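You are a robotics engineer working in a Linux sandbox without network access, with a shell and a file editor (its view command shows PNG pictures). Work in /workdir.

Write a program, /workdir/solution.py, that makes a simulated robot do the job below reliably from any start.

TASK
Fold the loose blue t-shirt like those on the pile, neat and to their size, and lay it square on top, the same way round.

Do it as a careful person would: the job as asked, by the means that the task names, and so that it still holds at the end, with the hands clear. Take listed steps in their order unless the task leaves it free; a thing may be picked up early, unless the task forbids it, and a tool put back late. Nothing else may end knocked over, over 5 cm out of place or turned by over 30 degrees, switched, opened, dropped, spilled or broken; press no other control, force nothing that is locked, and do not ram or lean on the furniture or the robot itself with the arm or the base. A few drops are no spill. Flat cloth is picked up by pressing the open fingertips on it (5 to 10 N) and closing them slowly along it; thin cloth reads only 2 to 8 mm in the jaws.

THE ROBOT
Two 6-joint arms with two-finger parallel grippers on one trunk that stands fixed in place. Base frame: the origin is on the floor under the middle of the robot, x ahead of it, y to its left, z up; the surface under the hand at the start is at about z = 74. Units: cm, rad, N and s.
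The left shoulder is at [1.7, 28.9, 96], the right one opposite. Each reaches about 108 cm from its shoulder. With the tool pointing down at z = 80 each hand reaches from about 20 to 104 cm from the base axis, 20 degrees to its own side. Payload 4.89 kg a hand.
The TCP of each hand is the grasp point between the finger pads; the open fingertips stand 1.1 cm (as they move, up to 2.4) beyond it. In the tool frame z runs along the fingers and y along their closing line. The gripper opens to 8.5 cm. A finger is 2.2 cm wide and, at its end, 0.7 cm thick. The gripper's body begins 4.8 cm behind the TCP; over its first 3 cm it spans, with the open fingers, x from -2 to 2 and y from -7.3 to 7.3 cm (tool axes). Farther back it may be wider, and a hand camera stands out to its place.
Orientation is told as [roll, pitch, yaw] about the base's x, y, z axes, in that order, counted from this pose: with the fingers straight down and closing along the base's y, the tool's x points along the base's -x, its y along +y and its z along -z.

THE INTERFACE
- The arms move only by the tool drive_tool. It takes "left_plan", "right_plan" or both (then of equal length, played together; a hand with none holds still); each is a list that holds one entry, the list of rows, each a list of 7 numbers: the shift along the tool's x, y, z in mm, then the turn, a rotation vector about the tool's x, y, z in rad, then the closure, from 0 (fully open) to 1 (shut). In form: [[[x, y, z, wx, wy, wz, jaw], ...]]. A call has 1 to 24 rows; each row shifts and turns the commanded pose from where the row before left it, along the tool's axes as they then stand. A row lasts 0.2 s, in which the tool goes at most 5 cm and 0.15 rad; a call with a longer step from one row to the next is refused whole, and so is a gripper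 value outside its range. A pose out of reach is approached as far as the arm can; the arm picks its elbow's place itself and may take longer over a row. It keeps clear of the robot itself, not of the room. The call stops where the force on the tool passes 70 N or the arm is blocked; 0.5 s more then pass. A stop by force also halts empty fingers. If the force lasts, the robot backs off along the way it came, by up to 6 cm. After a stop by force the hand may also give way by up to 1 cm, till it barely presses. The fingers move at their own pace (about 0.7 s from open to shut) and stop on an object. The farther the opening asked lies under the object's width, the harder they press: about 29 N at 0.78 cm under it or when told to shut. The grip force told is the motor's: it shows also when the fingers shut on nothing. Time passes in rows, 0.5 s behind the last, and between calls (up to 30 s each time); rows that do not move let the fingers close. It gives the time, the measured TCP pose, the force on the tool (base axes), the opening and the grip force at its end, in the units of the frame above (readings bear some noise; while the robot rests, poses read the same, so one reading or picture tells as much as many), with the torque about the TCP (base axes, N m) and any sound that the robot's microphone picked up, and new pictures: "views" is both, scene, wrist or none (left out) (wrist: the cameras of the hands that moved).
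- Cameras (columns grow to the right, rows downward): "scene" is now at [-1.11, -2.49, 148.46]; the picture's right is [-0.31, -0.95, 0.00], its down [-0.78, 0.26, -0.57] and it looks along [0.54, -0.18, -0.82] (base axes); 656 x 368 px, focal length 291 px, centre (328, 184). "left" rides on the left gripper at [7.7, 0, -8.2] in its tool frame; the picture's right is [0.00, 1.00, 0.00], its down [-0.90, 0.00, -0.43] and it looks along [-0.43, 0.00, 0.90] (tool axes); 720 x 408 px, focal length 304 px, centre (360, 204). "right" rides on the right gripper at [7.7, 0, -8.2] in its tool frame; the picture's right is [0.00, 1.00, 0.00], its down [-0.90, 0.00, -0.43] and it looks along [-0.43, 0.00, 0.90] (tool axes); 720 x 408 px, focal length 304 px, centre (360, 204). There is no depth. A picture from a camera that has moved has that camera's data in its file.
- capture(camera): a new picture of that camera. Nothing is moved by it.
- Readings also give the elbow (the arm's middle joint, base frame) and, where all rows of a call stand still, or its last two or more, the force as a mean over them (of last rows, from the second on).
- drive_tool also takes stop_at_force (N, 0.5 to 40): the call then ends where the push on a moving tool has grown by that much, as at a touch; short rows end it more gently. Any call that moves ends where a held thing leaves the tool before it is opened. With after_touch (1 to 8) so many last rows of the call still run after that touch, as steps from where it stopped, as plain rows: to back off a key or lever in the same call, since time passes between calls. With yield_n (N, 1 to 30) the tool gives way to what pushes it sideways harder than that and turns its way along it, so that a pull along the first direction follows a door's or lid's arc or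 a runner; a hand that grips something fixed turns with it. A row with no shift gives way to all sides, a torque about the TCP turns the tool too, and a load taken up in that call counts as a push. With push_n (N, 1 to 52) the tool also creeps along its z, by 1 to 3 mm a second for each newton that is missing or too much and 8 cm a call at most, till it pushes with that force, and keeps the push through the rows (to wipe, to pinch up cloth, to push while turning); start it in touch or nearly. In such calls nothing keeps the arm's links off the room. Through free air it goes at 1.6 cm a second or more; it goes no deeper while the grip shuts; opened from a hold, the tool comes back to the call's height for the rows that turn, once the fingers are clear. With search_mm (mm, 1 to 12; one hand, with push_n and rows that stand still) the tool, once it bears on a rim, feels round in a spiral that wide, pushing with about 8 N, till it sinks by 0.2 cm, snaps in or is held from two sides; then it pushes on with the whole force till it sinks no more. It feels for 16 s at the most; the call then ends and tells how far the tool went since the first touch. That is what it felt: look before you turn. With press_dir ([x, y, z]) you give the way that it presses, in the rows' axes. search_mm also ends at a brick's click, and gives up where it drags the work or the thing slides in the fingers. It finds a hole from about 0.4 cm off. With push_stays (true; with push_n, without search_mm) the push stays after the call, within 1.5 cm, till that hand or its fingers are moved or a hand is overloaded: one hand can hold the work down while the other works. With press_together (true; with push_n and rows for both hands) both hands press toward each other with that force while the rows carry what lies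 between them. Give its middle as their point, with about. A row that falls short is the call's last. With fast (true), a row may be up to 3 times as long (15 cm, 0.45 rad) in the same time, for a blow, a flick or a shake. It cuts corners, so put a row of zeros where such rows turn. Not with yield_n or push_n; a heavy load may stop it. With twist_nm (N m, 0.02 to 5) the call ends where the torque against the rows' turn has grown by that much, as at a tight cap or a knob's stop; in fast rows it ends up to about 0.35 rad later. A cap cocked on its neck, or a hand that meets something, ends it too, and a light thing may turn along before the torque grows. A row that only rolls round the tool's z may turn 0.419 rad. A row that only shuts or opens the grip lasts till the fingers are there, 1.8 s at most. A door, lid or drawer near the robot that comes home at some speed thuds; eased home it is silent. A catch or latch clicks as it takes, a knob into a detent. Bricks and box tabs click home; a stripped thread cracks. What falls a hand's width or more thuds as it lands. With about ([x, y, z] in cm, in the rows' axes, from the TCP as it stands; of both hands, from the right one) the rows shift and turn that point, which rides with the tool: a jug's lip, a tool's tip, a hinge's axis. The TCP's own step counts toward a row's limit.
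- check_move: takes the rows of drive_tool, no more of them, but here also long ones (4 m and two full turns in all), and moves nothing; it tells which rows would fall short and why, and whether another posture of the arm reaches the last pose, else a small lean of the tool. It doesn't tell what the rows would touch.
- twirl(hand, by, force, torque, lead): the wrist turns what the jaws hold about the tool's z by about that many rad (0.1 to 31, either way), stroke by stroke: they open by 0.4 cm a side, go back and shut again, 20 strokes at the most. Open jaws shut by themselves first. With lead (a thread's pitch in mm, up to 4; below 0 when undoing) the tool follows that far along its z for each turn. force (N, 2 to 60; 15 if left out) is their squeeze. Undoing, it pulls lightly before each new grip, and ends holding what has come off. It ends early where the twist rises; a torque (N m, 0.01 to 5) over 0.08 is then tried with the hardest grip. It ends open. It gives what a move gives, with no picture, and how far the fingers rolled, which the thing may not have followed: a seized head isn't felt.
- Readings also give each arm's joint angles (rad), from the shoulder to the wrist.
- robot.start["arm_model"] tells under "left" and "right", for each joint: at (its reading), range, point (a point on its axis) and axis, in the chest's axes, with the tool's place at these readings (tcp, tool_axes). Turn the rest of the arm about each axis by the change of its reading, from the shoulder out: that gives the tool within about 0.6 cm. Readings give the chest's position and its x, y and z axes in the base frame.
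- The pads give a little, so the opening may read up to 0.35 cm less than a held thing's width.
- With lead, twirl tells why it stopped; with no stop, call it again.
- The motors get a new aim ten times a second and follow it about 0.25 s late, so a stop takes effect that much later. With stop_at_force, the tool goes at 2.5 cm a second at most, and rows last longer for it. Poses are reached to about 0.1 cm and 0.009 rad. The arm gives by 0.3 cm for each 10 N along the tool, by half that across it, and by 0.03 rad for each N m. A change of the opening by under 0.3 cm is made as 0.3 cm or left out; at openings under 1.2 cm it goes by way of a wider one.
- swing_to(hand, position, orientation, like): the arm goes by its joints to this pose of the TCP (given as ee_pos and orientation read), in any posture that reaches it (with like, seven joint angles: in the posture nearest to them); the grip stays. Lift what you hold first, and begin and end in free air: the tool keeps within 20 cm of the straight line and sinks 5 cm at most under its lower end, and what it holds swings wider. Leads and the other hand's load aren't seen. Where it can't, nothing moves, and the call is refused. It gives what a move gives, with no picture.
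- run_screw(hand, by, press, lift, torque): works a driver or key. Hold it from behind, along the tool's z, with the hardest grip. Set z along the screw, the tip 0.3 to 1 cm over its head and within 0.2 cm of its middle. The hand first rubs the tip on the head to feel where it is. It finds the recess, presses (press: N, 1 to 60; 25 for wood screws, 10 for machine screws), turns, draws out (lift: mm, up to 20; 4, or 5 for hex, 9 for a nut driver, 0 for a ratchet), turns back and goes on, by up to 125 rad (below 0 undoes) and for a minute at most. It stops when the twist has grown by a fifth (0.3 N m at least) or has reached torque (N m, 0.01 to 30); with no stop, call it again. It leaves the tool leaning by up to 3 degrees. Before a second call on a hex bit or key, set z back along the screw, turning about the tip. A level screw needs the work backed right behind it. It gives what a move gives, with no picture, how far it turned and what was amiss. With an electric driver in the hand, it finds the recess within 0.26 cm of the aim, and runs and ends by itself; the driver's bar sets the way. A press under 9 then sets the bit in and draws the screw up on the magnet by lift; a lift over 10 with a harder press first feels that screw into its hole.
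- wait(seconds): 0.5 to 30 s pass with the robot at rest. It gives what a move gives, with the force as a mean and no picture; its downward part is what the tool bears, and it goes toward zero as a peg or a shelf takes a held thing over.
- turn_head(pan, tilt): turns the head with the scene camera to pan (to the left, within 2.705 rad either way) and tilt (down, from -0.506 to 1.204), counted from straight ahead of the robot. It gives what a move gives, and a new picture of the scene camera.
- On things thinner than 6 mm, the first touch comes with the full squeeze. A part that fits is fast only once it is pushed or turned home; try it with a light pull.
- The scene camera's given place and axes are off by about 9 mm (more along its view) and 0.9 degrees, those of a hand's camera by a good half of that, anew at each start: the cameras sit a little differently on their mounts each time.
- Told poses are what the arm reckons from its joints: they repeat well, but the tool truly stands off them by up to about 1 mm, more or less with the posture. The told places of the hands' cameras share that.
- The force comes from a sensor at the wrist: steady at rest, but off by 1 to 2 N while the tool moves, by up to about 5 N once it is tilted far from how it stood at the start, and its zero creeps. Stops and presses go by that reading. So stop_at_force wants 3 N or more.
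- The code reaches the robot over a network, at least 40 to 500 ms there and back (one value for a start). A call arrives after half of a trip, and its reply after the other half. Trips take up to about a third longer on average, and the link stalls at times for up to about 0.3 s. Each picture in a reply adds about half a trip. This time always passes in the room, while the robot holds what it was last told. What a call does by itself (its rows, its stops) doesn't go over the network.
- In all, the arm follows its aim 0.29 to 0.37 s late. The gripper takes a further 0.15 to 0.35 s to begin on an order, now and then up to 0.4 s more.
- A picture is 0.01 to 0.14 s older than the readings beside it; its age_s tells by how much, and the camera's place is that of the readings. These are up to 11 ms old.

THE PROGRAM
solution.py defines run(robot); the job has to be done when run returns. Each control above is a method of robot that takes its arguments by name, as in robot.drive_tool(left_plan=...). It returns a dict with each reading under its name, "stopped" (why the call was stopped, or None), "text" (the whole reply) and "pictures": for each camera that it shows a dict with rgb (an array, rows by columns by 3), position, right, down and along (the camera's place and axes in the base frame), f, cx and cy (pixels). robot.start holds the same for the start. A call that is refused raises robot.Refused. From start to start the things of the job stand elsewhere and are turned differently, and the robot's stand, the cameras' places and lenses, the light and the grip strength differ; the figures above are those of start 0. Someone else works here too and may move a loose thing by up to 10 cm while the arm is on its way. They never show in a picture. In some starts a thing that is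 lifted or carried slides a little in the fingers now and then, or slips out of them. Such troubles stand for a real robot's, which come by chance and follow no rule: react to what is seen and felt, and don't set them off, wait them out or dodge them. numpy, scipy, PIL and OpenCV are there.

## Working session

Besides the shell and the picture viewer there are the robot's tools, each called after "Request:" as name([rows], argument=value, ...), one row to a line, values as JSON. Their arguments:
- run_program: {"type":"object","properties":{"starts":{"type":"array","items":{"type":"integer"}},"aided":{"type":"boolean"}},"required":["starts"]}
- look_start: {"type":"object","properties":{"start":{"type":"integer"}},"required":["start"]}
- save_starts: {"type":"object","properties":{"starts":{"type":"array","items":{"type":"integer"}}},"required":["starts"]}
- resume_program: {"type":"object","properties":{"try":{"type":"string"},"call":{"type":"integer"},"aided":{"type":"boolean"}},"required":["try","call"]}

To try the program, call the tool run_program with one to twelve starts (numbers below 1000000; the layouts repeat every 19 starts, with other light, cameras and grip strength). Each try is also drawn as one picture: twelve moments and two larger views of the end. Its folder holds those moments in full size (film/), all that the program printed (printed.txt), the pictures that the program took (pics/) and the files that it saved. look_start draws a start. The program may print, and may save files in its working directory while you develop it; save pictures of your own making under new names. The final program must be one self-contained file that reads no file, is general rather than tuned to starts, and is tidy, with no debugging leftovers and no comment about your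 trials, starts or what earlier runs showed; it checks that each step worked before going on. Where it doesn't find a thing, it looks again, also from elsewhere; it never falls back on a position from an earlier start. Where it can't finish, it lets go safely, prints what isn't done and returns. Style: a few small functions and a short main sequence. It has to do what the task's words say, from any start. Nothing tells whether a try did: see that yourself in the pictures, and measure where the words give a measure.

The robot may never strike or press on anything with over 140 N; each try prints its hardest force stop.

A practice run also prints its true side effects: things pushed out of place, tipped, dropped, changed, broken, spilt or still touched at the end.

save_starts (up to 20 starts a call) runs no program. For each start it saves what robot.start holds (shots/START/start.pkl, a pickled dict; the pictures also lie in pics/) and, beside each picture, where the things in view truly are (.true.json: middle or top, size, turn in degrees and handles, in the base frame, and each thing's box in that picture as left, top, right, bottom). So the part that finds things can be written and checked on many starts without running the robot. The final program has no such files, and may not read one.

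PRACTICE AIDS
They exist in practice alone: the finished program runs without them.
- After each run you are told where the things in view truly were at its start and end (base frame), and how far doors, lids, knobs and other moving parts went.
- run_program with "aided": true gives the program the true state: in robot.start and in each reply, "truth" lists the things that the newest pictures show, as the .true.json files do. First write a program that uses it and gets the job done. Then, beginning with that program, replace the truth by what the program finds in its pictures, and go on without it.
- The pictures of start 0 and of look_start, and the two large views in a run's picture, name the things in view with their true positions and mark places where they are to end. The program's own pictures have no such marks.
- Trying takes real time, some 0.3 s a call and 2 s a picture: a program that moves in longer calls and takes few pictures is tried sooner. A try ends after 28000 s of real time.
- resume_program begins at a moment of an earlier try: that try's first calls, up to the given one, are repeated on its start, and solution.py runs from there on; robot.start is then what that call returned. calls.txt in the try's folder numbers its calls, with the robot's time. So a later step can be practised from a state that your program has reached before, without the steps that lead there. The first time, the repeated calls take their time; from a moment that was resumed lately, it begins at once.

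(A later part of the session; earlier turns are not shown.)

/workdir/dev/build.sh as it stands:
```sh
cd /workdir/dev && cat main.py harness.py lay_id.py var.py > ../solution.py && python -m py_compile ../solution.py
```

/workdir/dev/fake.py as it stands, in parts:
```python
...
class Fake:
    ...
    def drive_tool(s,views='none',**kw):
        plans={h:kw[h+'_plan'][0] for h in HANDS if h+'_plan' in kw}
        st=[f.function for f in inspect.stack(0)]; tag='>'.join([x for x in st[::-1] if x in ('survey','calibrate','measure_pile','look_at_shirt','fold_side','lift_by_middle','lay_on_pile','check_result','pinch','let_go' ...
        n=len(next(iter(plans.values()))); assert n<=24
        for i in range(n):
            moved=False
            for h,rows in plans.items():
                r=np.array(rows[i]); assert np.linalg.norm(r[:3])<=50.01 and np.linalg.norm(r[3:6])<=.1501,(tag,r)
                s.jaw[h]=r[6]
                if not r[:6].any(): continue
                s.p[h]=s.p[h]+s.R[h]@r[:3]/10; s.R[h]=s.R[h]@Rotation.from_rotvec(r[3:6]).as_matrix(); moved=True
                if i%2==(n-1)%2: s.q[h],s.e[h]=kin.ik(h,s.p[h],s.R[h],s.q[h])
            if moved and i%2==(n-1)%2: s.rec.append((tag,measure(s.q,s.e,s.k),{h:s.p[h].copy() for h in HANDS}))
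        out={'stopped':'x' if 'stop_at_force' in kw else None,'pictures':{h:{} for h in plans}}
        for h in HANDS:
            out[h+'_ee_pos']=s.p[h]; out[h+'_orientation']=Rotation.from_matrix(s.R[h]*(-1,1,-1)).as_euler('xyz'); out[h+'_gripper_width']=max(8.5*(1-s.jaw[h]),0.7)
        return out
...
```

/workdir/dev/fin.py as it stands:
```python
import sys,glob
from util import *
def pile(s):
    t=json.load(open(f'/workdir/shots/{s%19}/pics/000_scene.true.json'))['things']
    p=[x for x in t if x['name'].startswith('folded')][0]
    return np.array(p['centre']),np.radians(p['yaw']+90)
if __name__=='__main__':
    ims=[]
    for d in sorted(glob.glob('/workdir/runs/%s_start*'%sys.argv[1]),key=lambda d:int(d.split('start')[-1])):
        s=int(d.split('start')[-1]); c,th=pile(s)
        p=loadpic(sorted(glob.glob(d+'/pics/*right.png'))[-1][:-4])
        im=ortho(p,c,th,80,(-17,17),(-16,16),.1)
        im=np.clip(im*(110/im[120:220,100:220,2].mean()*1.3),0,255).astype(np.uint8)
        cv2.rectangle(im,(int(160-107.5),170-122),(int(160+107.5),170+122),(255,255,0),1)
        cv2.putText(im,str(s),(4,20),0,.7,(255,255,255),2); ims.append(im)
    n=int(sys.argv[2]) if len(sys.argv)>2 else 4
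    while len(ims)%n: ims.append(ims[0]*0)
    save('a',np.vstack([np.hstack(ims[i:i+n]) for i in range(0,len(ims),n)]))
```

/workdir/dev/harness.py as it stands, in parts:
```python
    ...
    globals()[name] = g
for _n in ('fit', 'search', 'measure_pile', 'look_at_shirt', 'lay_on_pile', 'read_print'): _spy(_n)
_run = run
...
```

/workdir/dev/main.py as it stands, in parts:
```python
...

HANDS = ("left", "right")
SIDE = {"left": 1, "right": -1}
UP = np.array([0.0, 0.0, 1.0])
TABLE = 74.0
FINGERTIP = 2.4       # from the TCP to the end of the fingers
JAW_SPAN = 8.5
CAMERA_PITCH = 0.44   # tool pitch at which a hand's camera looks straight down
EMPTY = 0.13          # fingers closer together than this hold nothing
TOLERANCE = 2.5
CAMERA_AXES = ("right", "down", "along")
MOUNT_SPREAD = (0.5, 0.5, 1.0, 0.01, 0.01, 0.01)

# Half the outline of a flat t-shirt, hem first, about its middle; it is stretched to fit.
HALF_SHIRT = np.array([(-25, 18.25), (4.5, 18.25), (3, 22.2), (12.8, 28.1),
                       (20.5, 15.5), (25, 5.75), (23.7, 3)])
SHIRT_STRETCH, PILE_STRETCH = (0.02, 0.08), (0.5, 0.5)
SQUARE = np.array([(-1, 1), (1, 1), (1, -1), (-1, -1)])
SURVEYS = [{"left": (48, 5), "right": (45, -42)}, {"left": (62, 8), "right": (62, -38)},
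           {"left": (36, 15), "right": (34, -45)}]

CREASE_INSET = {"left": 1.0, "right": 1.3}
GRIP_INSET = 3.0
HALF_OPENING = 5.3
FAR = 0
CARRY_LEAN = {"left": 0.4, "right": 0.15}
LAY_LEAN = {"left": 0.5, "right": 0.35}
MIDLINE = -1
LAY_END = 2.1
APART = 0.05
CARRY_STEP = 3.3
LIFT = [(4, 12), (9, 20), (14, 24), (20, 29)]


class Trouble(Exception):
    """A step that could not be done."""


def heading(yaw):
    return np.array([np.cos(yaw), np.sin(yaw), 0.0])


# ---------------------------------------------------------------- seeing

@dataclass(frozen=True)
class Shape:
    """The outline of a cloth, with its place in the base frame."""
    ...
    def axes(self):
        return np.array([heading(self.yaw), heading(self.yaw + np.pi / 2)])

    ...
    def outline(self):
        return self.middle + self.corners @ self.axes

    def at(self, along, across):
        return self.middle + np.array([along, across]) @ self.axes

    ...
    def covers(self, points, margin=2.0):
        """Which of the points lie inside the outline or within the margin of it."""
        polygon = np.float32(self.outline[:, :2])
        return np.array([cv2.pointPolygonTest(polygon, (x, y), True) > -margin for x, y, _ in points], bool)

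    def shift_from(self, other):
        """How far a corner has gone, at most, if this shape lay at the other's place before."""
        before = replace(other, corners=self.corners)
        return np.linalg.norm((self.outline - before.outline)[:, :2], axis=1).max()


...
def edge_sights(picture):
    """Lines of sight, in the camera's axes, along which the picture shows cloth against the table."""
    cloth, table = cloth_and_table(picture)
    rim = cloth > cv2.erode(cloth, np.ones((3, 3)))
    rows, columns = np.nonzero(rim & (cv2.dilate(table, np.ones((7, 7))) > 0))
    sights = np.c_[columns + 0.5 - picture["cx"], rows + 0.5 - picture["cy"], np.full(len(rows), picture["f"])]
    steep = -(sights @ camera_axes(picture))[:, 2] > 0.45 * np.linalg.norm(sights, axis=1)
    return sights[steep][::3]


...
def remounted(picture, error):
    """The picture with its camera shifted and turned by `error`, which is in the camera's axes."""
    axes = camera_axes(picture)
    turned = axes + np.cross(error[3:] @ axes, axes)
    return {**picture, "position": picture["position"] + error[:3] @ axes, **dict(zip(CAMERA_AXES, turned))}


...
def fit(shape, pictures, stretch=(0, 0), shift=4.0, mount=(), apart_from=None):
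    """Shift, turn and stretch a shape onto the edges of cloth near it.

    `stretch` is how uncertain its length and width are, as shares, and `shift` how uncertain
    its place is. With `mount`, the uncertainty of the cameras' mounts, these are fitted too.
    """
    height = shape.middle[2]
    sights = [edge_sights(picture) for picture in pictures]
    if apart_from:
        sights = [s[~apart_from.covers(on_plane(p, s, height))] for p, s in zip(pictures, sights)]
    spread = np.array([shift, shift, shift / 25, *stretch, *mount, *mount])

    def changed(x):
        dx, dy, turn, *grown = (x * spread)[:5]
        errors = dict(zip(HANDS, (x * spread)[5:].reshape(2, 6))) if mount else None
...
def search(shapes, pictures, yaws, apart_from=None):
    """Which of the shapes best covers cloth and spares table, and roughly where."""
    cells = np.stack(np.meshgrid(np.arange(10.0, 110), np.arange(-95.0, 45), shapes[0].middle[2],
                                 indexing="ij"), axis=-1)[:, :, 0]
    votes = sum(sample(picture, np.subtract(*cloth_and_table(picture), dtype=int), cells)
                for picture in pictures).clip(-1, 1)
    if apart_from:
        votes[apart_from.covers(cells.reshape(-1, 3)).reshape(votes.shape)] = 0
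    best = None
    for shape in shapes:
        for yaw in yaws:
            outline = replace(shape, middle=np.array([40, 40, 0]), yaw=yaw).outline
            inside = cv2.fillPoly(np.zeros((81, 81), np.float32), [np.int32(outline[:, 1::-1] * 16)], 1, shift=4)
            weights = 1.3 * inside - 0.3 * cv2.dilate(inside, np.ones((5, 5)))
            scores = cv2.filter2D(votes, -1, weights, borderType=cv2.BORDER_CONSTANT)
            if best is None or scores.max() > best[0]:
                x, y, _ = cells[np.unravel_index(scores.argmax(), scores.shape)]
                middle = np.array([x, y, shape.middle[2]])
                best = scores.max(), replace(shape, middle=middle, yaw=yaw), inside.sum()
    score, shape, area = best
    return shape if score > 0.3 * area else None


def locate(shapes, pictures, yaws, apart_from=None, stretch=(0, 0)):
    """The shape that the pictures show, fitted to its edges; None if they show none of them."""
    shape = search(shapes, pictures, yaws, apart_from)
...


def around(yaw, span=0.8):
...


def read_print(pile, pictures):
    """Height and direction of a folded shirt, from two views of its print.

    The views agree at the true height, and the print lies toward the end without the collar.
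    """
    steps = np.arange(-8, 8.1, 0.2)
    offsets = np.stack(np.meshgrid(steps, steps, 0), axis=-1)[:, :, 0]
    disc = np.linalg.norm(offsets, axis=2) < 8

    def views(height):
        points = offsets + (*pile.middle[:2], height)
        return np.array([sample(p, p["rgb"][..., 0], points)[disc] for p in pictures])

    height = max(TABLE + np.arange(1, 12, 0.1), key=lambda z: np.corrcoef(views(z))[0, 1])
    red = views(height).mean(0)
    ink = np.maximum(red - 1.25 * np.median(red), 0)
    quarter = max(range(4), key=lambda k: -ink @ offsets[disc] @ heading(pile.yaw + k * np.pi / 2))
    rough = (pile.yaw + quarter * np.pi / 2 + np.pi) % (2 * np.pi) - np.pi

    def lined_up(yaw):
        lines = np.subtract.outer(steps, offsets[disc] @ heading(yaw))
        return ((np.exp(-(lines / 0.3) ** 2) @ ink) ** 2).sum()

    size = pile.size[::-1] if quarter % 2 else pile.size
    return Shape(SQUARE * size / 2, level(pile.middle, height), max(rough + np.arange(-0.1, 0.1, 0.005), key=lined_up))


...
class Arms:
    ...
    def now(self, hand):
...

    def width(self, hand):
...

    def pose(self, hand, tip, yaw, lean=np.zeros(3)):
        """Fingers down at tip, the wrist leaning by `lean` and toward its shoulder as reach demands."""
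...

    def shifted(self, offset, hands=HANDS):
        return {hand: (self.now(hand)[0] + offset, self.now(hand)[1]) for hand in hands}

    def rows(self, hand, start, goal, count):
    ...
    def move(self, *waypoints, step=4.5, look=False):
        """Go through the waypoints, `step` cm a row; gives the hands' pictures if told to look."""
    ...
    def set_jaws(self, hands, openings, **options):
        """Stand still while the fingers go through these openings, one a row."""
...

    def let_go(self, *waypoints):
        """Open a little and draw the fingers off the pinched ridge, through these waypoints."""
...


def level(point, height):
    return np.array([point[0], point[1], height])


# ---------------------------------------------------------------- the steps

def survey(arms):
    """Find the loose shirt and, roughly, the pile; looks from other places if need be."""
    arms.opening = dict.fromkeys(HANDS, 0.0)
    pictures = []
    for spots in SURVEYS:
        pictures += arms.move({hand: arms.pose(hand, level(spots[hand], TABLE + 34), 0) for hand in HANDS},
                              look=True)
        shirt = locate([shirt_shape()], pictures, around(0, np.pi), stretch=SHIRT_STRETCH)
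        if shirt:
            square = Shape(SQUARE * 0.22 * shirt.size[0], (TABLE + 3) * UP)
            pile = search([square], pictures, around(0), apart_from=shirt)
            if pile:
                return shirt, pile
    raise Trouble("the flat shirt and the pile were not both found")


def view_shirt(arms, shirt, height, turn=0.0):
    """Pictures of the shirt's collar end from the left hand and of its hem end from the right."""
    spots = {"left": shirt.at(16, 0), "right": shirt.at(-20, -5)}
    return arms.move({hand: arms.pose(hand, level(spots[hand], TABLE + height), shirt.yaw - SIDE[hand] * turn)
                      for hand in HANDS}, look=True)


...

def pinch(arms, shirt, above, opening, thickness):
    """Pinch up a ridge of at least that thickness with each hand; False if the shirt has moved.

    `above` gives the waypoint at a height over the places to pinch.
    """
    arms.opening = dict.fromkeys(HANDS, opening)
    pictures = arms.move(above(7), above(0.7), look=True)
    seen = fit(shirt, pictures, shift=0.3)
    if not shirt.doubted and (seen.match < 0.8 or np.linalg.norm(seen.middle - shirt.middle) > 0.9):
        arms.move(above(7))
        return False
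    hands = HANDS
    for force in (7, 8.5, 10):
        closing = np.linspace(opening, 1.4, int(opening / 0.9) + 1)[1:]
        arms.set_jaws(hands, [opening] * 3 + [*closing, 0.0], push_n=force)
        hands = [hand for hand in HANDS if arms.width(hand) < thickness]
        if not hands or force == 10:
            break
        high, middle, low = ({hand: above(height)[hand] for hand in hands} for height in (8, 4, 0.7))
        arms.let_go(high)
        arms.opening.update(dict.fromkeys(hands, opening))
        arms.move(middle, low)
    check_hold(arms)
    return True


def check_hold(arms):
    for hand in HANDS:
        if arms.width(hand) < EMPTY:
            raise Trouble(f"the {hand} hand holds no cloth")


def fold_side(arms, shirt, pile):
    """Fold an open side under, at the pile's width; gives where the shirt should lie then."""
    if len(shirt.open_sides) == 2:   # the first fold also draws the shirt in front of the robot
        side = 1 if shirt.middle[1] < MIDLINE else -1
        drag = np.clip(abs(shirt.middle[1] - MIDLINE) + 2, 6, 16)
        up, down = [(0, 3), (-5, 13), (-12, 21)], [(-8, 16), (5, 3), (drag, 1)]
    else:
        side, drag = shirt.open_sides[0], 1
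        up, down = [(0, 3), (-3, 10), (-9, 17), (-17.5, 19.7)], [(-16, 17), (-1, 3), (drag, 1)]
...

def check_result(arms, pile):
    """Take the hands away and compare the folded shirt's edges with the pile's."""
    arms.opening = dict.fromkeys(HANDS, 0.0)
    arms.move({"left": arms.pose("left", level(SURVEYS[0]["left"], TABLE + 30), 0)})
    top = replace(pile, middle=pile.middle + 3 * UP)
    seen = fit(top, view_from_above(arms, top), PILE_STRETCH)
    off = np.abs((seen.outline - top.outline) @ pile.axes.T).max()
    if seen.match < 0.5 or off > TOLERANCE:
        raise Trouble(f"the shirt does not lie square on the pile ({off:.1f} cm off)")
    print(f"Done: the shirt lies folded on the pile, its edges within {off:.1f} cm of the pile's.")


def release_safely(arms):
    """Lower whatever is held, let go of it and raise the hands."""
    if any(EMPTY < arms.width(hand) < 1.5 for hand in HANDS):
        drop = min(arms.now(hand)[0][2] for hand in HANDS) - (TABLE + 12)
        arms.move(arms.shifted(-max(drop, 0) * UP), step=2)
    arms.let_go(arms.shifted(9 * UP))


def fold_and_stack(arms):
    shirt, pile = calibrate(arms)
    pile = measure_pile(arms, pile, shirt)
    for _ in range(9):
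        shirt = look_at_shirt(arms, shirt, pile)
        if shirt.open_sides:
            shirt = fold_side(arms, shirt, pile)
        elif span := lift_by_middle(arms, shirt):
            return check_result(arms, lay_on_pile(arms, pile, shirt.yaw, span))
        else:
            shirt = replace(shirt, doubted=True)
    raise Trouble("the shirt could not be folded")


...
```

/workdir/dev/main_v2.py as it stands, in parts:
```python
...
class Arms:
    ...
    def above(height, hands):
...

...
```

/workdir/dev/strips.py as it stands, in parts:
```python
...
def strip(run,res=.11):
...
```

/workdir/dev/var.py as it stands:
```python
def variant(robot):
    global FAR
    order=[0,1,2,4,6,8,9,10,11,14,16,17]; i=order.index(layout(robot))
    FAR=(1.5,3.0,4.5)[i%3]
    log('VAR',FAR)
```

```bash
cd /workdir/dev && cp main.py main_v4.py && python - <<'EOF'
s=open('main.py').read()
def sub(a,b):
    global s
    assert s.count(a)==1,(s.count(a),a)
    s=s.replace(a,b)

a=s.index('HANDS = ('); b=s.index('class Trouble')
s=s[:a]+'''HANDS = ("left", "right")
SIDE = {"left": 1, "right": -1}
UP = np.array([0.0, 0.0, 1.0])
TABLE = 74.0
TOLERANCE = 2.5       # how far the folded shirt's edges may lie from the pile's

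# The robot
FINGERTIP = 2.4       # from the TCP to the end of the fingers
JAW_SPAN = 8.5
EMPTY = 0.13          # fingers closer together than this hold nothing
CAMERA_PITCH = 0.44   # tool pitch at which a hand's camera looks straight down
CAMERA_AXES = ("right", "down", "along")
MOUNT_SPREAD = (0.5, 0.5, 1.0, 0.01, 0.01, 0.01)   # how far a camera may sit off its told pose
SURVEYS = [{"left": (48, 5), "right": (45, -42)},  # (x, y) from where the hands scan the table
           {"left": (62, 8), "right": (62, -38)},
           {"left": (36, 15), "right": (34, -45)}]

# Outlines, which are stretched to fit by about the given shares of their length and width
HALF_SHIRT = np.array([(-25, 18.25), (4.5, 18.25), (3, 22.2), (12.8, 28.1),
                       (20.5, 15.5), (25, 5.75), (23.7, 3)])
SQUARE = np.array([(-1, 1), (1, 1), (1, -1), (-1, -1)])
SHIRT_STRETCH, PILE_STRETCH = (0.02, 0.08), (0.5, 0.5)

# Folding a side; paths are (outward from the crease, height)
CREASE_INSET = {"left": 1.0, "right": 1.3}   # the fold bulges this far beyond the pinch
FIRST_LIFT, FIRST_DROP = [(0, 3), (-5, 13), (-12, 21)], [(-8, 16), (5, 3)]
SECOND_LIFT, SECOND_DROP = [(0, 3), (-3, 10), (-9, 17), (-17.5, 19.7)], [(-16, 17), (-1, 3)]
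MIDLINE = -1          # y at which both hands reach across the shirt alike

# Folding in half; paths are (along, height), over the pile from where the fingers are to end
GRIP_INSET = 3.0      # from the folded sides to the pinches
HALF_LIFT = [(4, 12), (9, 20), (14, 24), (20, 29)]
HALF_DROP = [(24, 21.6), (12.5, 12.6), (3, 4.8), (0, 2.1)]
WITHDRAWAL = [(-2, 5.1), (-1, 11.1)]
LEAN_APART = 0.05                            # rad, keeps the wrists clear of each other
LEAN_ASIDE = {"left": 0.4, "right": 0.15}    # rad, keeps the arms clear of each other at the pile
LEAN_AHEAD = {"left": 0.5, "right": 0.35}    # rad, keeps them clear of the trunk


'''+s[b:]

sub('''    its place is. With `mount`, the uncertainty of the cameras' mounts, these are fitted too.
''','''    its place is. With `mount`, the uncertainty of the cameras' mounts, these are fitted too.
    Edges within the shape `apart_from` are left out.
''')
sub('''        return np.array([cv2.pointPolygonTest(polygon, (x, y), True) > -margin for x, y, _ in points], bool)
''','''        depths = [cv2.pointPolygonTest(polygon, (x, y), True) for x, y, _ in points]
        return np.array(depths) > -margin
''')
sub('''    sights = np.c_[columns + 0.5 - picture["cx"], rows + 0.5 - picture["cy"], np.full(len(rows), picture["f"])]
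''','''    sights = np.c_[columns + 0.5 - picture["cx"], rows + 0.5 - picture["cy"], 0 * rows + picture["f"]]
''')
sub('''    return {**picture, "position": picture["position"] + error[:3] @ axes, **dict(zip(CAMERA_AXES, turned))}
''','''    position = picture["position"] + error[:3] @ axes
    return {**picture, "position": position, **dict(zip(CAMERA_AXES, turned))}
''')
sub('''            inside = cv2.fillPoly(np.zeros((81, 81), np.float32), [np.int32(outline[:, 1::-1] * 16)], 1, shift=4)
''','''            inside = np.zeros((81, 81), np.float32)
            cv2.fillPoly(inside, [np.int32(outline[:, 1::-1] * 16)], 1, shift=4)
''')
sub('''    The views agree at the true height, and the print lies toward the end without the collar.
''','''    The views agree at the true height. The print lies toward the end without the collar,
    and its lettering runs across the shirt.
''')
sub('''    size = pile.size[::-1] if quarter % 2 else pile.size
    return Shape(SQUARE * size / 2, level(pile.middle, height), max(rough + np.arange(-0.1, 0.1, 0.005), key=lined_up))
''','''    yaw = max(rough + np.arange(-0.1, 0.1, 0.005), key=lined_up)
    size = pile.size[::-1] if quarter % 2 else pile.size
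    return Shape(SQUARE * size / 2, level(pile.middle, height), yaw)
''')
sub('''def level(point, height):
    return np.array([point[0], point[1], height])


''','')
sub('''# ---------------------------------------------------------------- seeing
''','''def level(point, height):
    return np.array([point[0], point[1], height])


# ---------------------------------------------------------------- seeing
''')
sub('''        pictures += arms.move({hand: arms.pose(hand, level(spots[hand], TABLE + 34), 0) for hand in HANDS},
                              look=True)
''','''        poses = {hand: arms.pose(hand, level(spots[hand], TABLE + 34), 0) for hand in HANDS}
        pictures += arms.move(poses, look=True)
''')
sub('''    return arms.move({hand: arms.pose(hand, level(spots[hand], TABLE + height), shirt.yaw - SIDE[hand] * turn)
                      for hand in HANDS}, look=True)
''','''    poses = {hand: arms.pose(hand, level(spots[hand], TABLE + height), shirt.yaw - SIDE[hand] * turn)
             for hand in HANDS}
    return arms.move(poses, look=True)
''')

a=s.index('def pinch('); b=s.index('def check_result')
s=s[:a]+'''def pinch(arms, shirt, above, opening, thickness):
    """Pinch up a ridge of that thickness with each hand; False if the shirt has moved or was missed.

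    `above` gives the waypoint at a height over the places to pinch.
    """
    arms.opening = dict.fromkeys(HANDS, opening)
    seen = fit(shirt, arms.move(above(7), above(0.7), look=True), shift=0.3)
    if not shirt.doubted and (seen.match < 0.8 or np.linalg.norm(seen.middle - shirt.middle) > 0.9):
        arms.move(above(7))
        return False
    closing = [opening] * 3 + [*np.linspace(opening, 1.4, int(opening / 0.9) + 1)[1:], 0.0]
    arms.set_jaws(HANDS, closing, push_n=7)
    for force in (8.5, 10):
        if hands := [hand for hand in HANDS if arms.width(hand) < thickness]:
            high, middle, low = ({hand: above(height)[hand] for hand in hands} for height in (8, 4, 0.7))
            arms.let_go(high)
            arms.opening.update(dict.fromkeys(hands, opening))
            arms.move(middle, low)
            arms.set_jaws(hands, closing, push_n=force)
    if min(map(arms.width, HANDS)) < EMPTY:
        arms.let_go(above(8))
        return False
    return True


def check_hold(arms):
    for hand in HANDS:
        if arms.width(hand) < EMPTY:
            raise Trouble(f"the cloth slipped out of the {hand} hand")


def fold_side(arms, shirt, pile):
    """Fold an open side under, at the pile's width; gives where the shirt should lie then."""
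    if len(shirt.open_sides) == 2:   # the first fold also draws the shirt in front of the robot
        side = 1 if shirt.middle[1] < MIDLINE else -1
        drag = np.clip(abs(shirt.middle[1] - MIDLINE) + 2, 6, 16)
        lift, drop = FIRST_LIFT, FIRST_DROP
    else:
        side, drag = shirt.open_sides[0], 1
        lift, drop = SECOND_LIFT, SECOND_DROP
    along, outward = shirt.axes[0], side * shirt.axes[1]
    ends = {"left": 0.36 * shirt.size[0], "right": -0.44 * shirt.size[0]}
    spots = {hand: shirt.at(ends[hand], side * (pile.size[1] / 2 - CREASE_INSET[hand])) for hand in HANDS}

    def crease_at(out, height, stretch=0.3):
        lean = {"left": np.zeros(3), "right": 0.022 * max(height - 3, 0) * heading(-1.8)}
        tips = {hand: spots[hand] + out * outward + stretch * SIDE[hand] * along for hand in HANDS}
        return {hand: arms.pose(hand, level(tips[hand], TABLE + height), shirt.yaw, lean[hand])
                for hand in HANDS}

    if not pinch(arms, shirt, lambda height: crease_at(0, height, 0), opening=3.6, thickness=0.28):
        return replace(shirt, doubted=True)
    for path, step in ((lift, 2.5), (drop + [(drag, 1)], 2.0)):
        arms.move(*(crease_at(*point) for point in path), step=step)
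        check_hold(arms)
    arms.let_go(crease_at(drag + 2, 4), crease_at(drag + 2, 10))
    return replace(shirt, middle=shirt.middle + (drag - 1) * outward, doubted=False)


def hold_crosswise(arms, middle, yaw, span, aside=0.0, ahead=0.0):
    """The waypoint at which the hands hold a crease across the shirt, `span` from its middle.

    `aside` and `ahead` go from 0 to 1 as the wrists take up the leans that they need at the pile.
    """
    along, across = heading(yaw), heading(yaw + np.pi / 2)
    waypoint = {}
    for hand, side in SIDE.items():
        lean = ((1 - aside) * side * LEAN_APART + aside * LEAN_ASIDE[hand]) * across
        lean += ahead * LEAN_AHEAD[hand] * along
        waypoint[hand] = arms.pose(hand, middle + side * span * across, yaw - side * np.pi / 2, lean)
    return waypoint


def lift_by_middle(arms, strip):
    """Lift the shirt by its middle, so that it hangs folded in half; gives the hands' span or None."""
    def crease_at(along, height, span):
        return hold_crosswise(arms, level(strip.at(along, 0), TABLE + height), strip.yaw, span)

    span = strip.size[1] / 2 - GRIP_INSET
    arms.move(crease_at(0, 14, span + 10))
    if not pinch(arms, strip, lambda height: crease_at(0, height, span), opening=5.3, thickness=0.55):
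        return None
    span += 0.2
    arms.move(*(crease_at(*point, span) for point in HALF_LIFT), step=2)
    check_hold(arms)
    return span


def carry_to_pile(arms, pile, yaw, span):
    """Carry the hanging shirt beyond the pile; gives where the pile lies, as seen from there."""
    tips = [tcp + FINGERTIP * axes[:, 2] for tcp, axes in map(arms.now, HANDS)]
    start, aim = np.r_[np.mean(tips, axis=0), yaw, 0], pile
    for _ in range(4):
        goal = np.r_[aim.at(aim.size[0] / 2 + 4.5, 1) + 26 * UP, aim.yaw, 1]
        times = np.linspace(0, 1, int(np.linalg.norm(goal - start) / 3.3) + 4)[1:]
        eased = start + np.outer(times ** 2 * (3 - 2 * times), goal - start)
        path = [hold_crosswise(arms, state[:3], state[3], span, aside=state[4]) for state in eased]
        pictures = arms.move(*path, *path[-1:] * 3, step=4.9, look=True)
        check_hold(arms)
        behind_cloth = Shape(SQUARE * (20, 70), aim.at(26, 0), aim.yaw)
        seen = locate([aim], pictures, around(aim.yaw), apart_from=behind_cloth)
        if seen and seen.shift_from(aim) < 2:
            return pile if seen.shift_from(pile) < 2 else seen
        start, aim = goal, seen or replace(aim, middle=aim.at(4, 0))
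    raise Trouble("the pile was not found again")


def lay_on_pile(arms, pile, span):
    """Draw the hanging shirt down onto the pile, hem half first, and let go at the pile's fold."""
    def crease_at(along, height, ahead=1):
        middle = pile.at(1.7 - pile.size[0] / 2 + along, 1 - 0.7 * ahead) + height * UP
        return hold_crosswise(arms, middle, pile.yaw, span, aside=1, ahead=ahead)

    arms.move(*(crease_at(*point, ahead) for point, ahead in zip(HALF_DROP, (0, 0.6, 1, 1))), step=2)
    check_hold(arms)
    arms.let_go(*(crease_at(*point) for point in WITHDRAWAL))


'''+s[b:]

sub('''    if any(EMPTY < arms.width(hand) < 1.5 for hand in HANDS):
        drop = min(arms.now(hand)[0][2] for hand in HANDS) - (TABLE + 12)
        arms.move(arms.shifted(-max(drop, 0) * UP), step=2)
    arms.let_go(arms.shifted(9 * UP))
''','''    def lowest():
        return min(arms.now(hand)[0][2] for hand in HANDS) - TABLE

    if any(EMPTY < arms.width(hand) < 1.5 for hand in HANDS):
        arms.move(arms.shifted(min(12 - lowest(), 0) * UP), step=2)
    arms.let_go(arms.shifted(max(21 - lowest(), 0) * UP))
''')
sub('''    def shifted(self, offset, hands=HANDS):
        return {hand: (self.now(hand)[0] + offset, self.now(hand)[1]) for hand in hands}
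''','''    def shifted(self, offset):
        return {hand: (self.now(hand)[0] + offset, self.now(hand)[1]) for hand in HANDS}
''')
sub('''            return check_result(arms, lay_on_pile(arms, pile, shirt.yaw, span))
''','''            pile = carry_to_pile(arms, pile, shirt.yaw, span)
            lay_on_pile(arms, pile, span)
            return check_result(arms, pile)
''')
open('main.py','w').write(s)
EOF
awk 'length>108{print FILENAME":"NR": "length}' main.py; wc -l main.py
sed -i "s/'lay_on_pile', 'read_print'/'carry_to_pile', 'read_print'/" harness.py
sed -i "s/'lay_on_pile','check_result'/'lay_on_pile','carry_to_pile','check_result'/" fake.py
echo 'def variant(robot): pass' > var.py; python fake.py | tail -22; sh build.sh
```

```text
592 main.py
0 
1 
2 
3 
4 
5 
6 
7 
8 wall 8.9 carry_to_pile@[ 64 -55 106] | wall 8.8 lay_on_pile@[ 64 -55 104]
9 
10 
11 
12 
13 
14 
15 
16 
17 
18 
min {'wrists': 13.0, 'upper': 17.4, 'fore': 16.8, 'wall': 8.8, 'cam': 7.2, 'back': 10.5, 'reach': -0.0, 'elbow': 2.8, 'roll': 4.3}
```

Request:
run_program(starts=[400,401,402,403,404,405,406,407,408,409,410,411], aided=false)

```text
start 400: the program ran to its end; ended at 112 s after 31 calls; force stops 0; side effects: none; picture: runs/018_start400/film.png
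truly, at the start (base frame, cm): blue t-shirt middle [56.3, -4.0, 74.2], its own corners (two of the hem, then the upper outer ends) [[27.1, 8.5, 74.2], [34.6, -27.2, 74.3], [74.3, -28.3, 74.3], [63.0, 25.5, 74.3]], the middle of its top edge [78.2, 0.6, 74.2], 100% lying open; folded blue t-shirt middle [41.0, -47.1, 77.1], turned -100.0 degrees; folded blue t-shirt middle [42.0, -47.5, 75.0], turned -103.0 degrees; puncture caddy middle [44.0, 48.5, 75.5], turned -90.0 degrees
truly, at the end (base frame, cm): blue t-shirt middle [40.2, -46.6, 79.3], its own corners (two of the hem, then the upper outer ends) [[52.8, -43.7, 78.8], [51.5, -56.7, 79.5], [46.2, -44.4, 79.6], [44.2, -47.5, 78.7]], the middle of its top edge [52.1, -48.2, 78.5], 28% lying open; folded blue t-shirt middle [41.0, -47.1, 77.1], turned -100.0 degrees; folded blue t-shirt middle [42.0, -47.5, 75.0], turned -103.0 degrees
Done: the shirt lies folded on the pile, its edges within 0.9 cm of the pile's.

start 401: the program ran to its end; ended at 117 s after 31 calls; force stops 0; side effects: none; picture: runs/018_start401/film.png
truly, at the start (base frame, cm): blue t-shirt middle [60.3, 2.7, 74.2], its own corners (two of the hem, then the upper outer ends) [[30.6, 14.0, 74.2], [39.6, -21.4, 74.3], [79.3, -20.7, 74.3], [65.8, 32.4, 74.3]], the middle of its top edge [82.0, 8.3, 74.2], 100% lying open; caddy leaflet middle [78.9, 60.0, 87.3], turned -90.0 degrees; folded blue t-shirt middle [42.1, -43.6, 77.1], turned -72.0 degrees; folded blue t-shirt middle [43.0, -42.3, 75.0], turned -75.0 degrees; puncture caddy middle [44.0, 48.5, 75.5], turned -90.0 degrees; glue tube middle [55.5, 66.0, 78.0], turned -90.0 degrees
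truly, at the end (base frame, cm): blue t-shirt middle [41.7, -44.0, 79.3], its own corners (two of the hem, then the upper outer ends) [[51.2, -34.9, 79.3], [56.1, -47.7, 79.1], [46.8, -41.8, 78.6], [47.4, -45.0, 79.3]], the middle of its top edge [52.8, -40.3, 79.2], 29% lying open; folded blue t-shirt middle [42.0, -43.6, 77.1], turned -72.0 degrees; folded blue t-shirt middle [43.0, -42.3, 75.0], turned -75.0 degrees
Done: the shirt lies folded on the pile, its edges within 2.1 cm of the pile's.

start 402: the program ran to its end; ended at 116 s after 35 calls; force stops 0; side effects: none; picture: runs/018_start402/film.png
truly, at the start (base frame, cm): blue t-shirt middle [57.0, -10.9, 74.2], its own corners (two of the hem, then the upper outer ends) [[28.8, 3.7, 74.2], [33.7, -32.4, 74.3], [73.2, -36.4, 74.3], [65.9, 18.0, 74.3]], the middle of its top edge [79.2, -7.9, 74.2], 100% lying open; folded blue t-shirt middle [52.7, -49.5, 77.1], turned -89.0 degrees; folded blue t-shirt middle [53.5, -49.0, 75.0], turned -92.0 degrees; caddy leaflet middle [78.9, 55.0, 87.3], turned -90.0 degrees; puncture caddy middle [44.0, 43.5, 75.5], turned -90.0 degrees; glue tube middle [55.5, 61.0, 78.0], turned -90.0 degrees
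truly, at the end (base frame, cm): blue t-shirt middle [51.8, -49.4, 79.3], its own corners (two of the hem, then the upper outer ends) [[63.6, -45.0, 78.9], [64.6, -57.0, 79.0], [57.5, -45.6, 79.6], [56.1, -51.6, 78.6]], the middle of its top edge [63.7, -48.4, 78.9], 28% lying open; folded blue t-shirt middle [52.7, -49.5, 77.1], turned -89.0 degrees; folded blue t-shirt middle [53.5, -49.0, 75.0], turned -92.0 degrees
Done: the shirt lies folded on the pile, its edges within 0.7 cm of the pile's.

start 403: the program ran to its end; ended at 106 s after 31 calls; force stops 0; side effects: none; picture: runs/018_start403/film.png
truly, at the start (base frame, cm): blue t-shirt middle [57.6, 2.0, 74.2], its own corners (two of the hem, then the upper outer ends) [[27.1, 11.0, 74.2], [38.7, -23.5, 74.3], [78.3, -20.0, 74.2], [60.9, 32.0, 74.3]], the middle of its top edge [78.8, 9.1, 74.2], 100% lying open; folded blue t-shirt middle [49.3, -45.3, 77.1], turned -58.0 degrees; folded blue t-shirt middle [49.8, -44.4, 75.0], turned -61.0 degrees; puncture caddy middle [44.0, 48.5, 75.5], turned -90.0 degrees
truly, at the end (base frame, cm): blue t-shirt middle [48.9, -45.9, 79.3], its own corners (two of the hem, then the upper outer ends) [[56.3, -35.3, 79.0], [62.6, -44.5, 78.9], [52.0, -42.2, 78.6], [54.7, -46.9, 79.4]], the middle of its top edge [58.7, -39.4, 78.8], 28% lying open; folded blue t-shirt middle [49.3, -45.3, 77.1], turned -58.0 degrees; folded blue t-shirt middle [49.8, -44.4, 75.0], turned -61.0 degrees
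Done: the shirt lies folded on the pile, its edges within 0.8 cm of the pile's.

start 404: the program ran to its end; ended at 111 s after 31 calls; force stops 0; side effects: none; picture: runs/018_start404/film.png
truly, at the start (base frame, cm): blue t-shirt middle [54.3, 10.9, 74.2], its own corners (two of the hem, then the upper outer ends) [[28.6, 29.5, 74.2], [28.1, -7.0, 74.3], [66.6, -16.7, 74.3], [67.4, 38.2, 74.3]], the middle of its top edge [76.7, 10.6, 74.2], 100% lying open; folded blue t-shirt middle [50.5, -39.5, 77.1], turned -65.0 degrees; folded blue t-shirt middle [51.3, -38.7, 75.0], turned -67.0 degrees; puncture caddy middle [44.0, 58.5, 75.5], turned -90.0 degrees; caddy leaflet middle [78.8, 70.0, 87.3], turned -90.0 degrees
truly, at the end (base frame, cm): blue t-shirt middle [49.8, -39.7, 79.4], its own corners (two of the hem, then the upper outer ends) [[57.9, -29.7, 79.0], [63.7, -39.9, 79.6], [54.3, -37.6, 78.6], [55.8, -40.8, 79.6]], the middle of its top edge [60.2, -34.0, 78.9], 28% lying open; folded blue t-shirt middle [50.5, -39.5, 77.1], turned -65.0 degrees; folded blue t-shirt middle [51.3, -38.7, 75.0], turned -67.0 degrees
Done: the shirt lies folded on the pile, its edges within 1.1 cm of the pile's.

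start 405: the program ran to its end; ended at 119 s after 31 calls; force stops 0; side effects: none; picture: runs/018_start405/film.png
truly, at the start (base frame, cm): blue t-shirt middle [58.7, 3.6, 74.2], its own corners (two of the hem, then the upper outer ends) [[30.2, 17.5, 74.2], [35.9, -18.5, 74.3], [75.5, -21.5, 74.3], [66.9, 32.7, 74.3]], the middle of its top edge [80.8, 7.1, 74.2], 100% lying open; puncture caddy middle [44.0, 48.5, 75.5], turned -90.0 degrees; folded blue t-shirt middle [44.2, -47.2, 77.1], turned -99.0 degrees; folded blue t-shirt middle [45.1, -47.6, 75.0], turned -102.0 degrees
truly, at the end (base frame, cm): blue t-shirt middle [43.5, -47.0, 79.3], its own corners (two of the hem, then the upper outer ends) [[55.9, -44.3, 79.0], [54.8, -55.1, 79.3], [49.2, -45.9, 78.6], [47.0, -52.2, 79.4]], the middle of its top edge [55.4, -48.3, 78.9], 28% lying open; folded blue t-shirt middle [44.1, -47.2, 77.1], turned -99.0 degrees; folded blue t-shirt middle [45.1, -47.6, 75.0], turned -102.0 degrees
Done: the shirt lies folded on the pile, its edges within 0.6 cm of the pile's.

start 406: the program ran to its end; ended at 100 s after 31 calls; force stops 0; side effects: none; picture: runs/018_start406/film.png
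truly, at the start (base frame, cm): blue t-shirt middle [51.7, -5.6, 74.2], its own corners (two of the hem, then the upper outer ends) [[24.5, 10.7, 74.2], [27.2, -25.7, 74.3], [66.4, -32.0, 74.3], [62.3, 22.7, 74.3]], the middle of its top edge [74.0, -4.0, 74.2], 100% lying open; folded blue t-shirt middle [43.2, -47.0, 77.1], turned -94.0 degrees; folded blue t-shirt middle [44.1, -47.0, 75.0], turned -96.0 degrees; caddy leaflet middle [78.8, 60.0, 87.3], turned -90.0 degrees; puncture caddy middle [44.0, 48.5, 75.5], turned -90.0 degrees
truly, at the end (base frame, cm): blue t-shirt middle [42.4, -46.8, 79.4], its own corners (two of the hem, then the upper outer ends) [[54.4, -43.7, 78.8], [54.4, -54.9, 78.6], [47.7, -42.5, 79.5], [46.4, -47.9, 78.6]], the middle of its top edge [54.4, -47.3, 78.6], 28% lying open; folded blue t-shirt middle [43.2, -47.0, 77.1], turned -94.0 degrees; folded blue t-shirt middle [44.1, -47.0, 75.0], turned -96.0 degrees
Done: the shirt lies folded on the pile, its edges within 0.7 cm of the pile's.

start 407: the program ran to its end; ended at 114 s after 31 calls; force stops 0; side effects: none; picture: runs/018_start407/film.png
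truly, at the start (base frame, cm): blue t-shirt middle [55.8, 1.4, 74.2], its own corners (two of the hem, then the upper outer ends) [[28.3, 17.2, 74.2], [31.6, -19.1, 74.3], [70.9, -24.8, 74.3], [65.9, 29.9, 74.3]], the middle of its top edge [78.1, 3.4, 74.2], 100% lying open; puncture caddy middle [44.0, 53.5, 75.5], turned -90.0 degrees; folded blue t-shirt middle [52.6, -43.3, 77.1], turned -116.0 degrees; folded blue t-shirt middle [53.6, -42.9, 75.0], turned -119.0 degrees; caddy leaflet middle [78.9, 65.0, 87.3], turned -90.0 degrees; glue tube middle [55.5, 71.0, 78.0], turned -90.0 degrees; patch tin middle [47.5, 71.0, 76.8], turned -90.0 degrees
truly, at the end (base frame, cm): blue t-shirt middle [51.9, -42.7, 79.4], its own corners (two of the hem, then the upper outer ends) [[64.1, -43.2, 79.1], [59.8, -54.8, 79.2], [56.7, -44.2, 78.9], [55.1, -47.5, 79.0]], the middle of its top edge [63.0, -47.2, 78.8], 28% lying open; folded blue t-shirt middle [52.6, -43.3, 77.1], turned -116.0 degrees; folded blue t-shirt middle [53.6, -42.9, 75.0], turned -119.0 degrees
Done: the shirt lies folded on the pile, its edges within 0.7 cm of the pile's.

start 408: the program ran to its end; ended at 116 s after 31 calls; force stops 0; side effects: none; picture: runs/018_start408/film.png
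truly, at the start (base frame, cm): blue t-shirt middle [68.9, 6.6, 74.2], its own corners (two of the hem, then the upper outer ends) [[42.0, 23.5, 74.2], [44.0, -13.0, 74.3], [83.0, -20.1, 74.3], [80.1, 34.7, 74.3]], the middle of its top edge [91.3, 7.9, 74.2], 100% lying open; puncture caddy middle [54.0, 53.5, 75.5], turned -90.0 degrees; folded blue t-shirt middle [52.8, -40.9, 77.1], turned -100.0 degrees; folded blue t-shirt middle [53.8, -41.3, 75.0], turned -102.0 degrees; caddy leaflet middle [88.9, 65.0, 87.3], turned -90.0 degrees; glue tube middle [65.5, 71.0, 78.0], turned -90.0 degrees; patch tin middle [57.5, 71.0, 76.8], turned -90.0 degrees
truly, at the end (base frame, cm): blue t-shirt middle [52.3, -40.7, 79.3], its own corners (two of the hem, then the upper outer ends) [[64.8, -37.0, 78.9], [63.8, -49.6, 79.1], [58.5, -39.4, 78.7], [56.6, -44.0, 79.9]], the middle of its top edge [63.9, -42.7, 78.7], 29% lying open; folded blue t-shirt middle [52.8, -40.9, 77.1], turned -100.0 degrees; folded blue t-shirt middle [53.8, -41.3, 75.0], turned -102.0 degrees
Done: the shirt lies folded on the pile, its edges within 1.0 cm of the pile's.

start 409: the program ran to its end; ended at 96 s after 31 calls; force stops 0; side effects: none; picture: runs/018_start409/film.png
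truly, at the start (base frame, cm): blue t-shirt middle [59.6, 0.0, 74.2], its own corners (two of the hem, then the upper outer ends) [[30.9, 13.6, 74.2], [37.1, -22.4, 74.3], [76.7, -25.0, 74.3], [67.5, 29.1, 74.3]], the middle of its top edge [81.7, 3.7, 74.2], 100% lying open; folded blue t-shirt middle [41.2, -40.5, 77.1], turned -90.0 degrees; folded blue t-shirt middle [42.1, -40.2, 75.0], turned -93.0 degrees; puncture caddy middle [44.0, 48.5, 75.5], turned -90.0 degrees
truly, at the end (base frame, cm): blue t-shirt middle [40.6, -40.1, 79.3], its own corners (two of the hem, then the upper outer ends) [[52.0, -35.2, 78.7], [53.6, -46.3, 78.6], [45.4, -38.5, 78.6], [45.3, -43.9, 79.5]], the middle of its top edge [52.4, -39.4, 78.6], 28% lying open; folded blue t-shirt middle [41.2, -40.5, 77.1], turned -90.0 degrees; folded blue t-shirt middle [42.1, -40.2, 75.0], turned -93.0 degrees
Done: the shirt lies folded on the pile, its edges within 1.5 cm of the pile's.

start 410: the program ran to its end; ended at 114 s after 35 calls; force stops 0; side effects: none; picture: runs/018_start410/film.png
truly, at the start (base frame, cm): blue t-shirt middle [57.0, 13.5, 74.2], its own corners (two of the hem, then the upper outer ends) [[28.3, 27.0, 74.2], [34.5, -9.0, 74.3], [74.2, -11.4, 74.3], [64.8, 42.7, 74.3]], the middle of its top edge [79.1, 17.3, 74.2], 100% lying open; folded blue t-shirt middle [59.4, -35.8, 77.1], turned -110.0 degrees; folded blue t-shirt middle [60.4, -35.6, 75.0], turned -113.0 degrees; puncture caddy middle [49.0, 58.5, 75.5], turned -90.0 degrees
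truly, at the end (base frame, cm): blue t-shirt middle [58.9, -35.2, 79.3], its own corners (two of the hem, then the upper outer ends) [[71.5, -33.5, 78.9], [68.8, -46.1, 79.1], [64.9, -36.4, 78.9], [63.1, -38.7, 80.0]], the middle of its top edge [70.0, -39.0, 78.8], 29% lying open; folded blue t-shirt middle [59.4, -35.8, 77.1], turned -110.0 degrees; folded blue t-shirt middle [60.4, -35.6, 75.0], turned -113.0 degrees
Done: the shirt lies folded on the pile, its edges within 1.7 cm of the pile's.

start 411: the program ran to its end; ended at 108 s after 31 calls; force stops 0; side effects: none; picture: runs/018_start411/film.png
truly, at the start (base frame, cm): blue t-shirt middle [64.0, -8.1, 74.2], its own corners (two of the hem, then the upper outer ends) [[37.8, 9.8, 74.2], [38.3, -26.7, 74.3], [77.1, -35.3, 74.3], [76.3, 19.5, 74.3]], the middle of its top edge [86.4, -7.8, 74.2], 100% lying open; folded blue t-shirt middle [48.3, -60.2, 77.1], turned -76.0 degrees; puncture caddy middle [49.0, 38.5, 75.5], turned -90.0 degrees; folded blue t-shirt middle [49.4, -58.9, 75.0], turned -78.0 degrees
truly, at the end (base frame, cm): blue t-shirt middle [47.6, -60.2, 79.4], its own corners (two of the hem, then the upper outer ends) [[57.5, -50.5, 79.2], [61.1, -63.4, 79.5], [52.0, -55.8, 79.7], [53.0, -62.5, 78.7]], the middle of its top edge [59.5, -57.5, 78.7], 28% lying open; folded blue t-shirt middle [48.3, -60.2, 77.1], turned -76.0 degrees; folded blue t-shirt middle [49.3, -58.9, 75.0], turned -78.0 degrees
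Done: the shirt lies folded on the pile, its edges within 0.9 cm of the pile's.
```

```bash
cd /workdir/dev && python stats.py 018
```

```text
400/1   |strip 19.8 |w 45/48 48/33 75/75>72/72 |u -12.3 12.4 v -10.7 11.6 wf 19.9
401/2   |strip 19.3 |w 40/44 44/35 73/68>68/64 |u -12.1 12.4 v -12.1 11.8 wf 19.5
402/3   |strip 18.8 |w 49/49 26/40 53/40 73/73>69/69 |u -12.2 12.3 v -11.0 11.5 wf 19.4
403/4   |strip 18.8 |w 38/38 49/32 80/80>80/80 |u -11.9 12.4 v -11.4 10.8 wf 19.2
404/5   |strip 19.4 |w 58/64 58/61 80/77>80/77 |u -12.4 12.5 v -11.2 11.9 wf 19.9
405/6   |strip 18.7 |w 33/57 51/48 75/75>72/72 |u -12.0 12.5 v -11.2 11.1 wf 19.2
406/7   |strip 19.4 |w 52/52 52/36 76/76>72/76 |u -12.3 12.5 v -10.8 11.3 wf 20.1
407/8   |strip 19.4 |w 48/36 36/40 80/76>76/76 |u -12.2 12.4 v -11.1 11.4 wf 20.3
408/9   |strip 19.2 |w 59/63 59/53 79/79>79/79 |u -12.1 12.4 v -11.5 12.0 wf 20.1
409/10  |strip 19.0 |w 43/43 43/49 19/16>68/76 |u -12.3 12.3 v -10.4 12.2 wf 19.1
410/11  |strip 19.0 |w 27/33 48/33 51/45 75/63>72/63 |u -12.2 12.5 v -11.3 12.2 wf 19.8
411/12  |strip 19.2 |w 53/53 48/48 65/77>53/77 |u -12.4 12.5 v -11.3 11.5 wf 19.4
```

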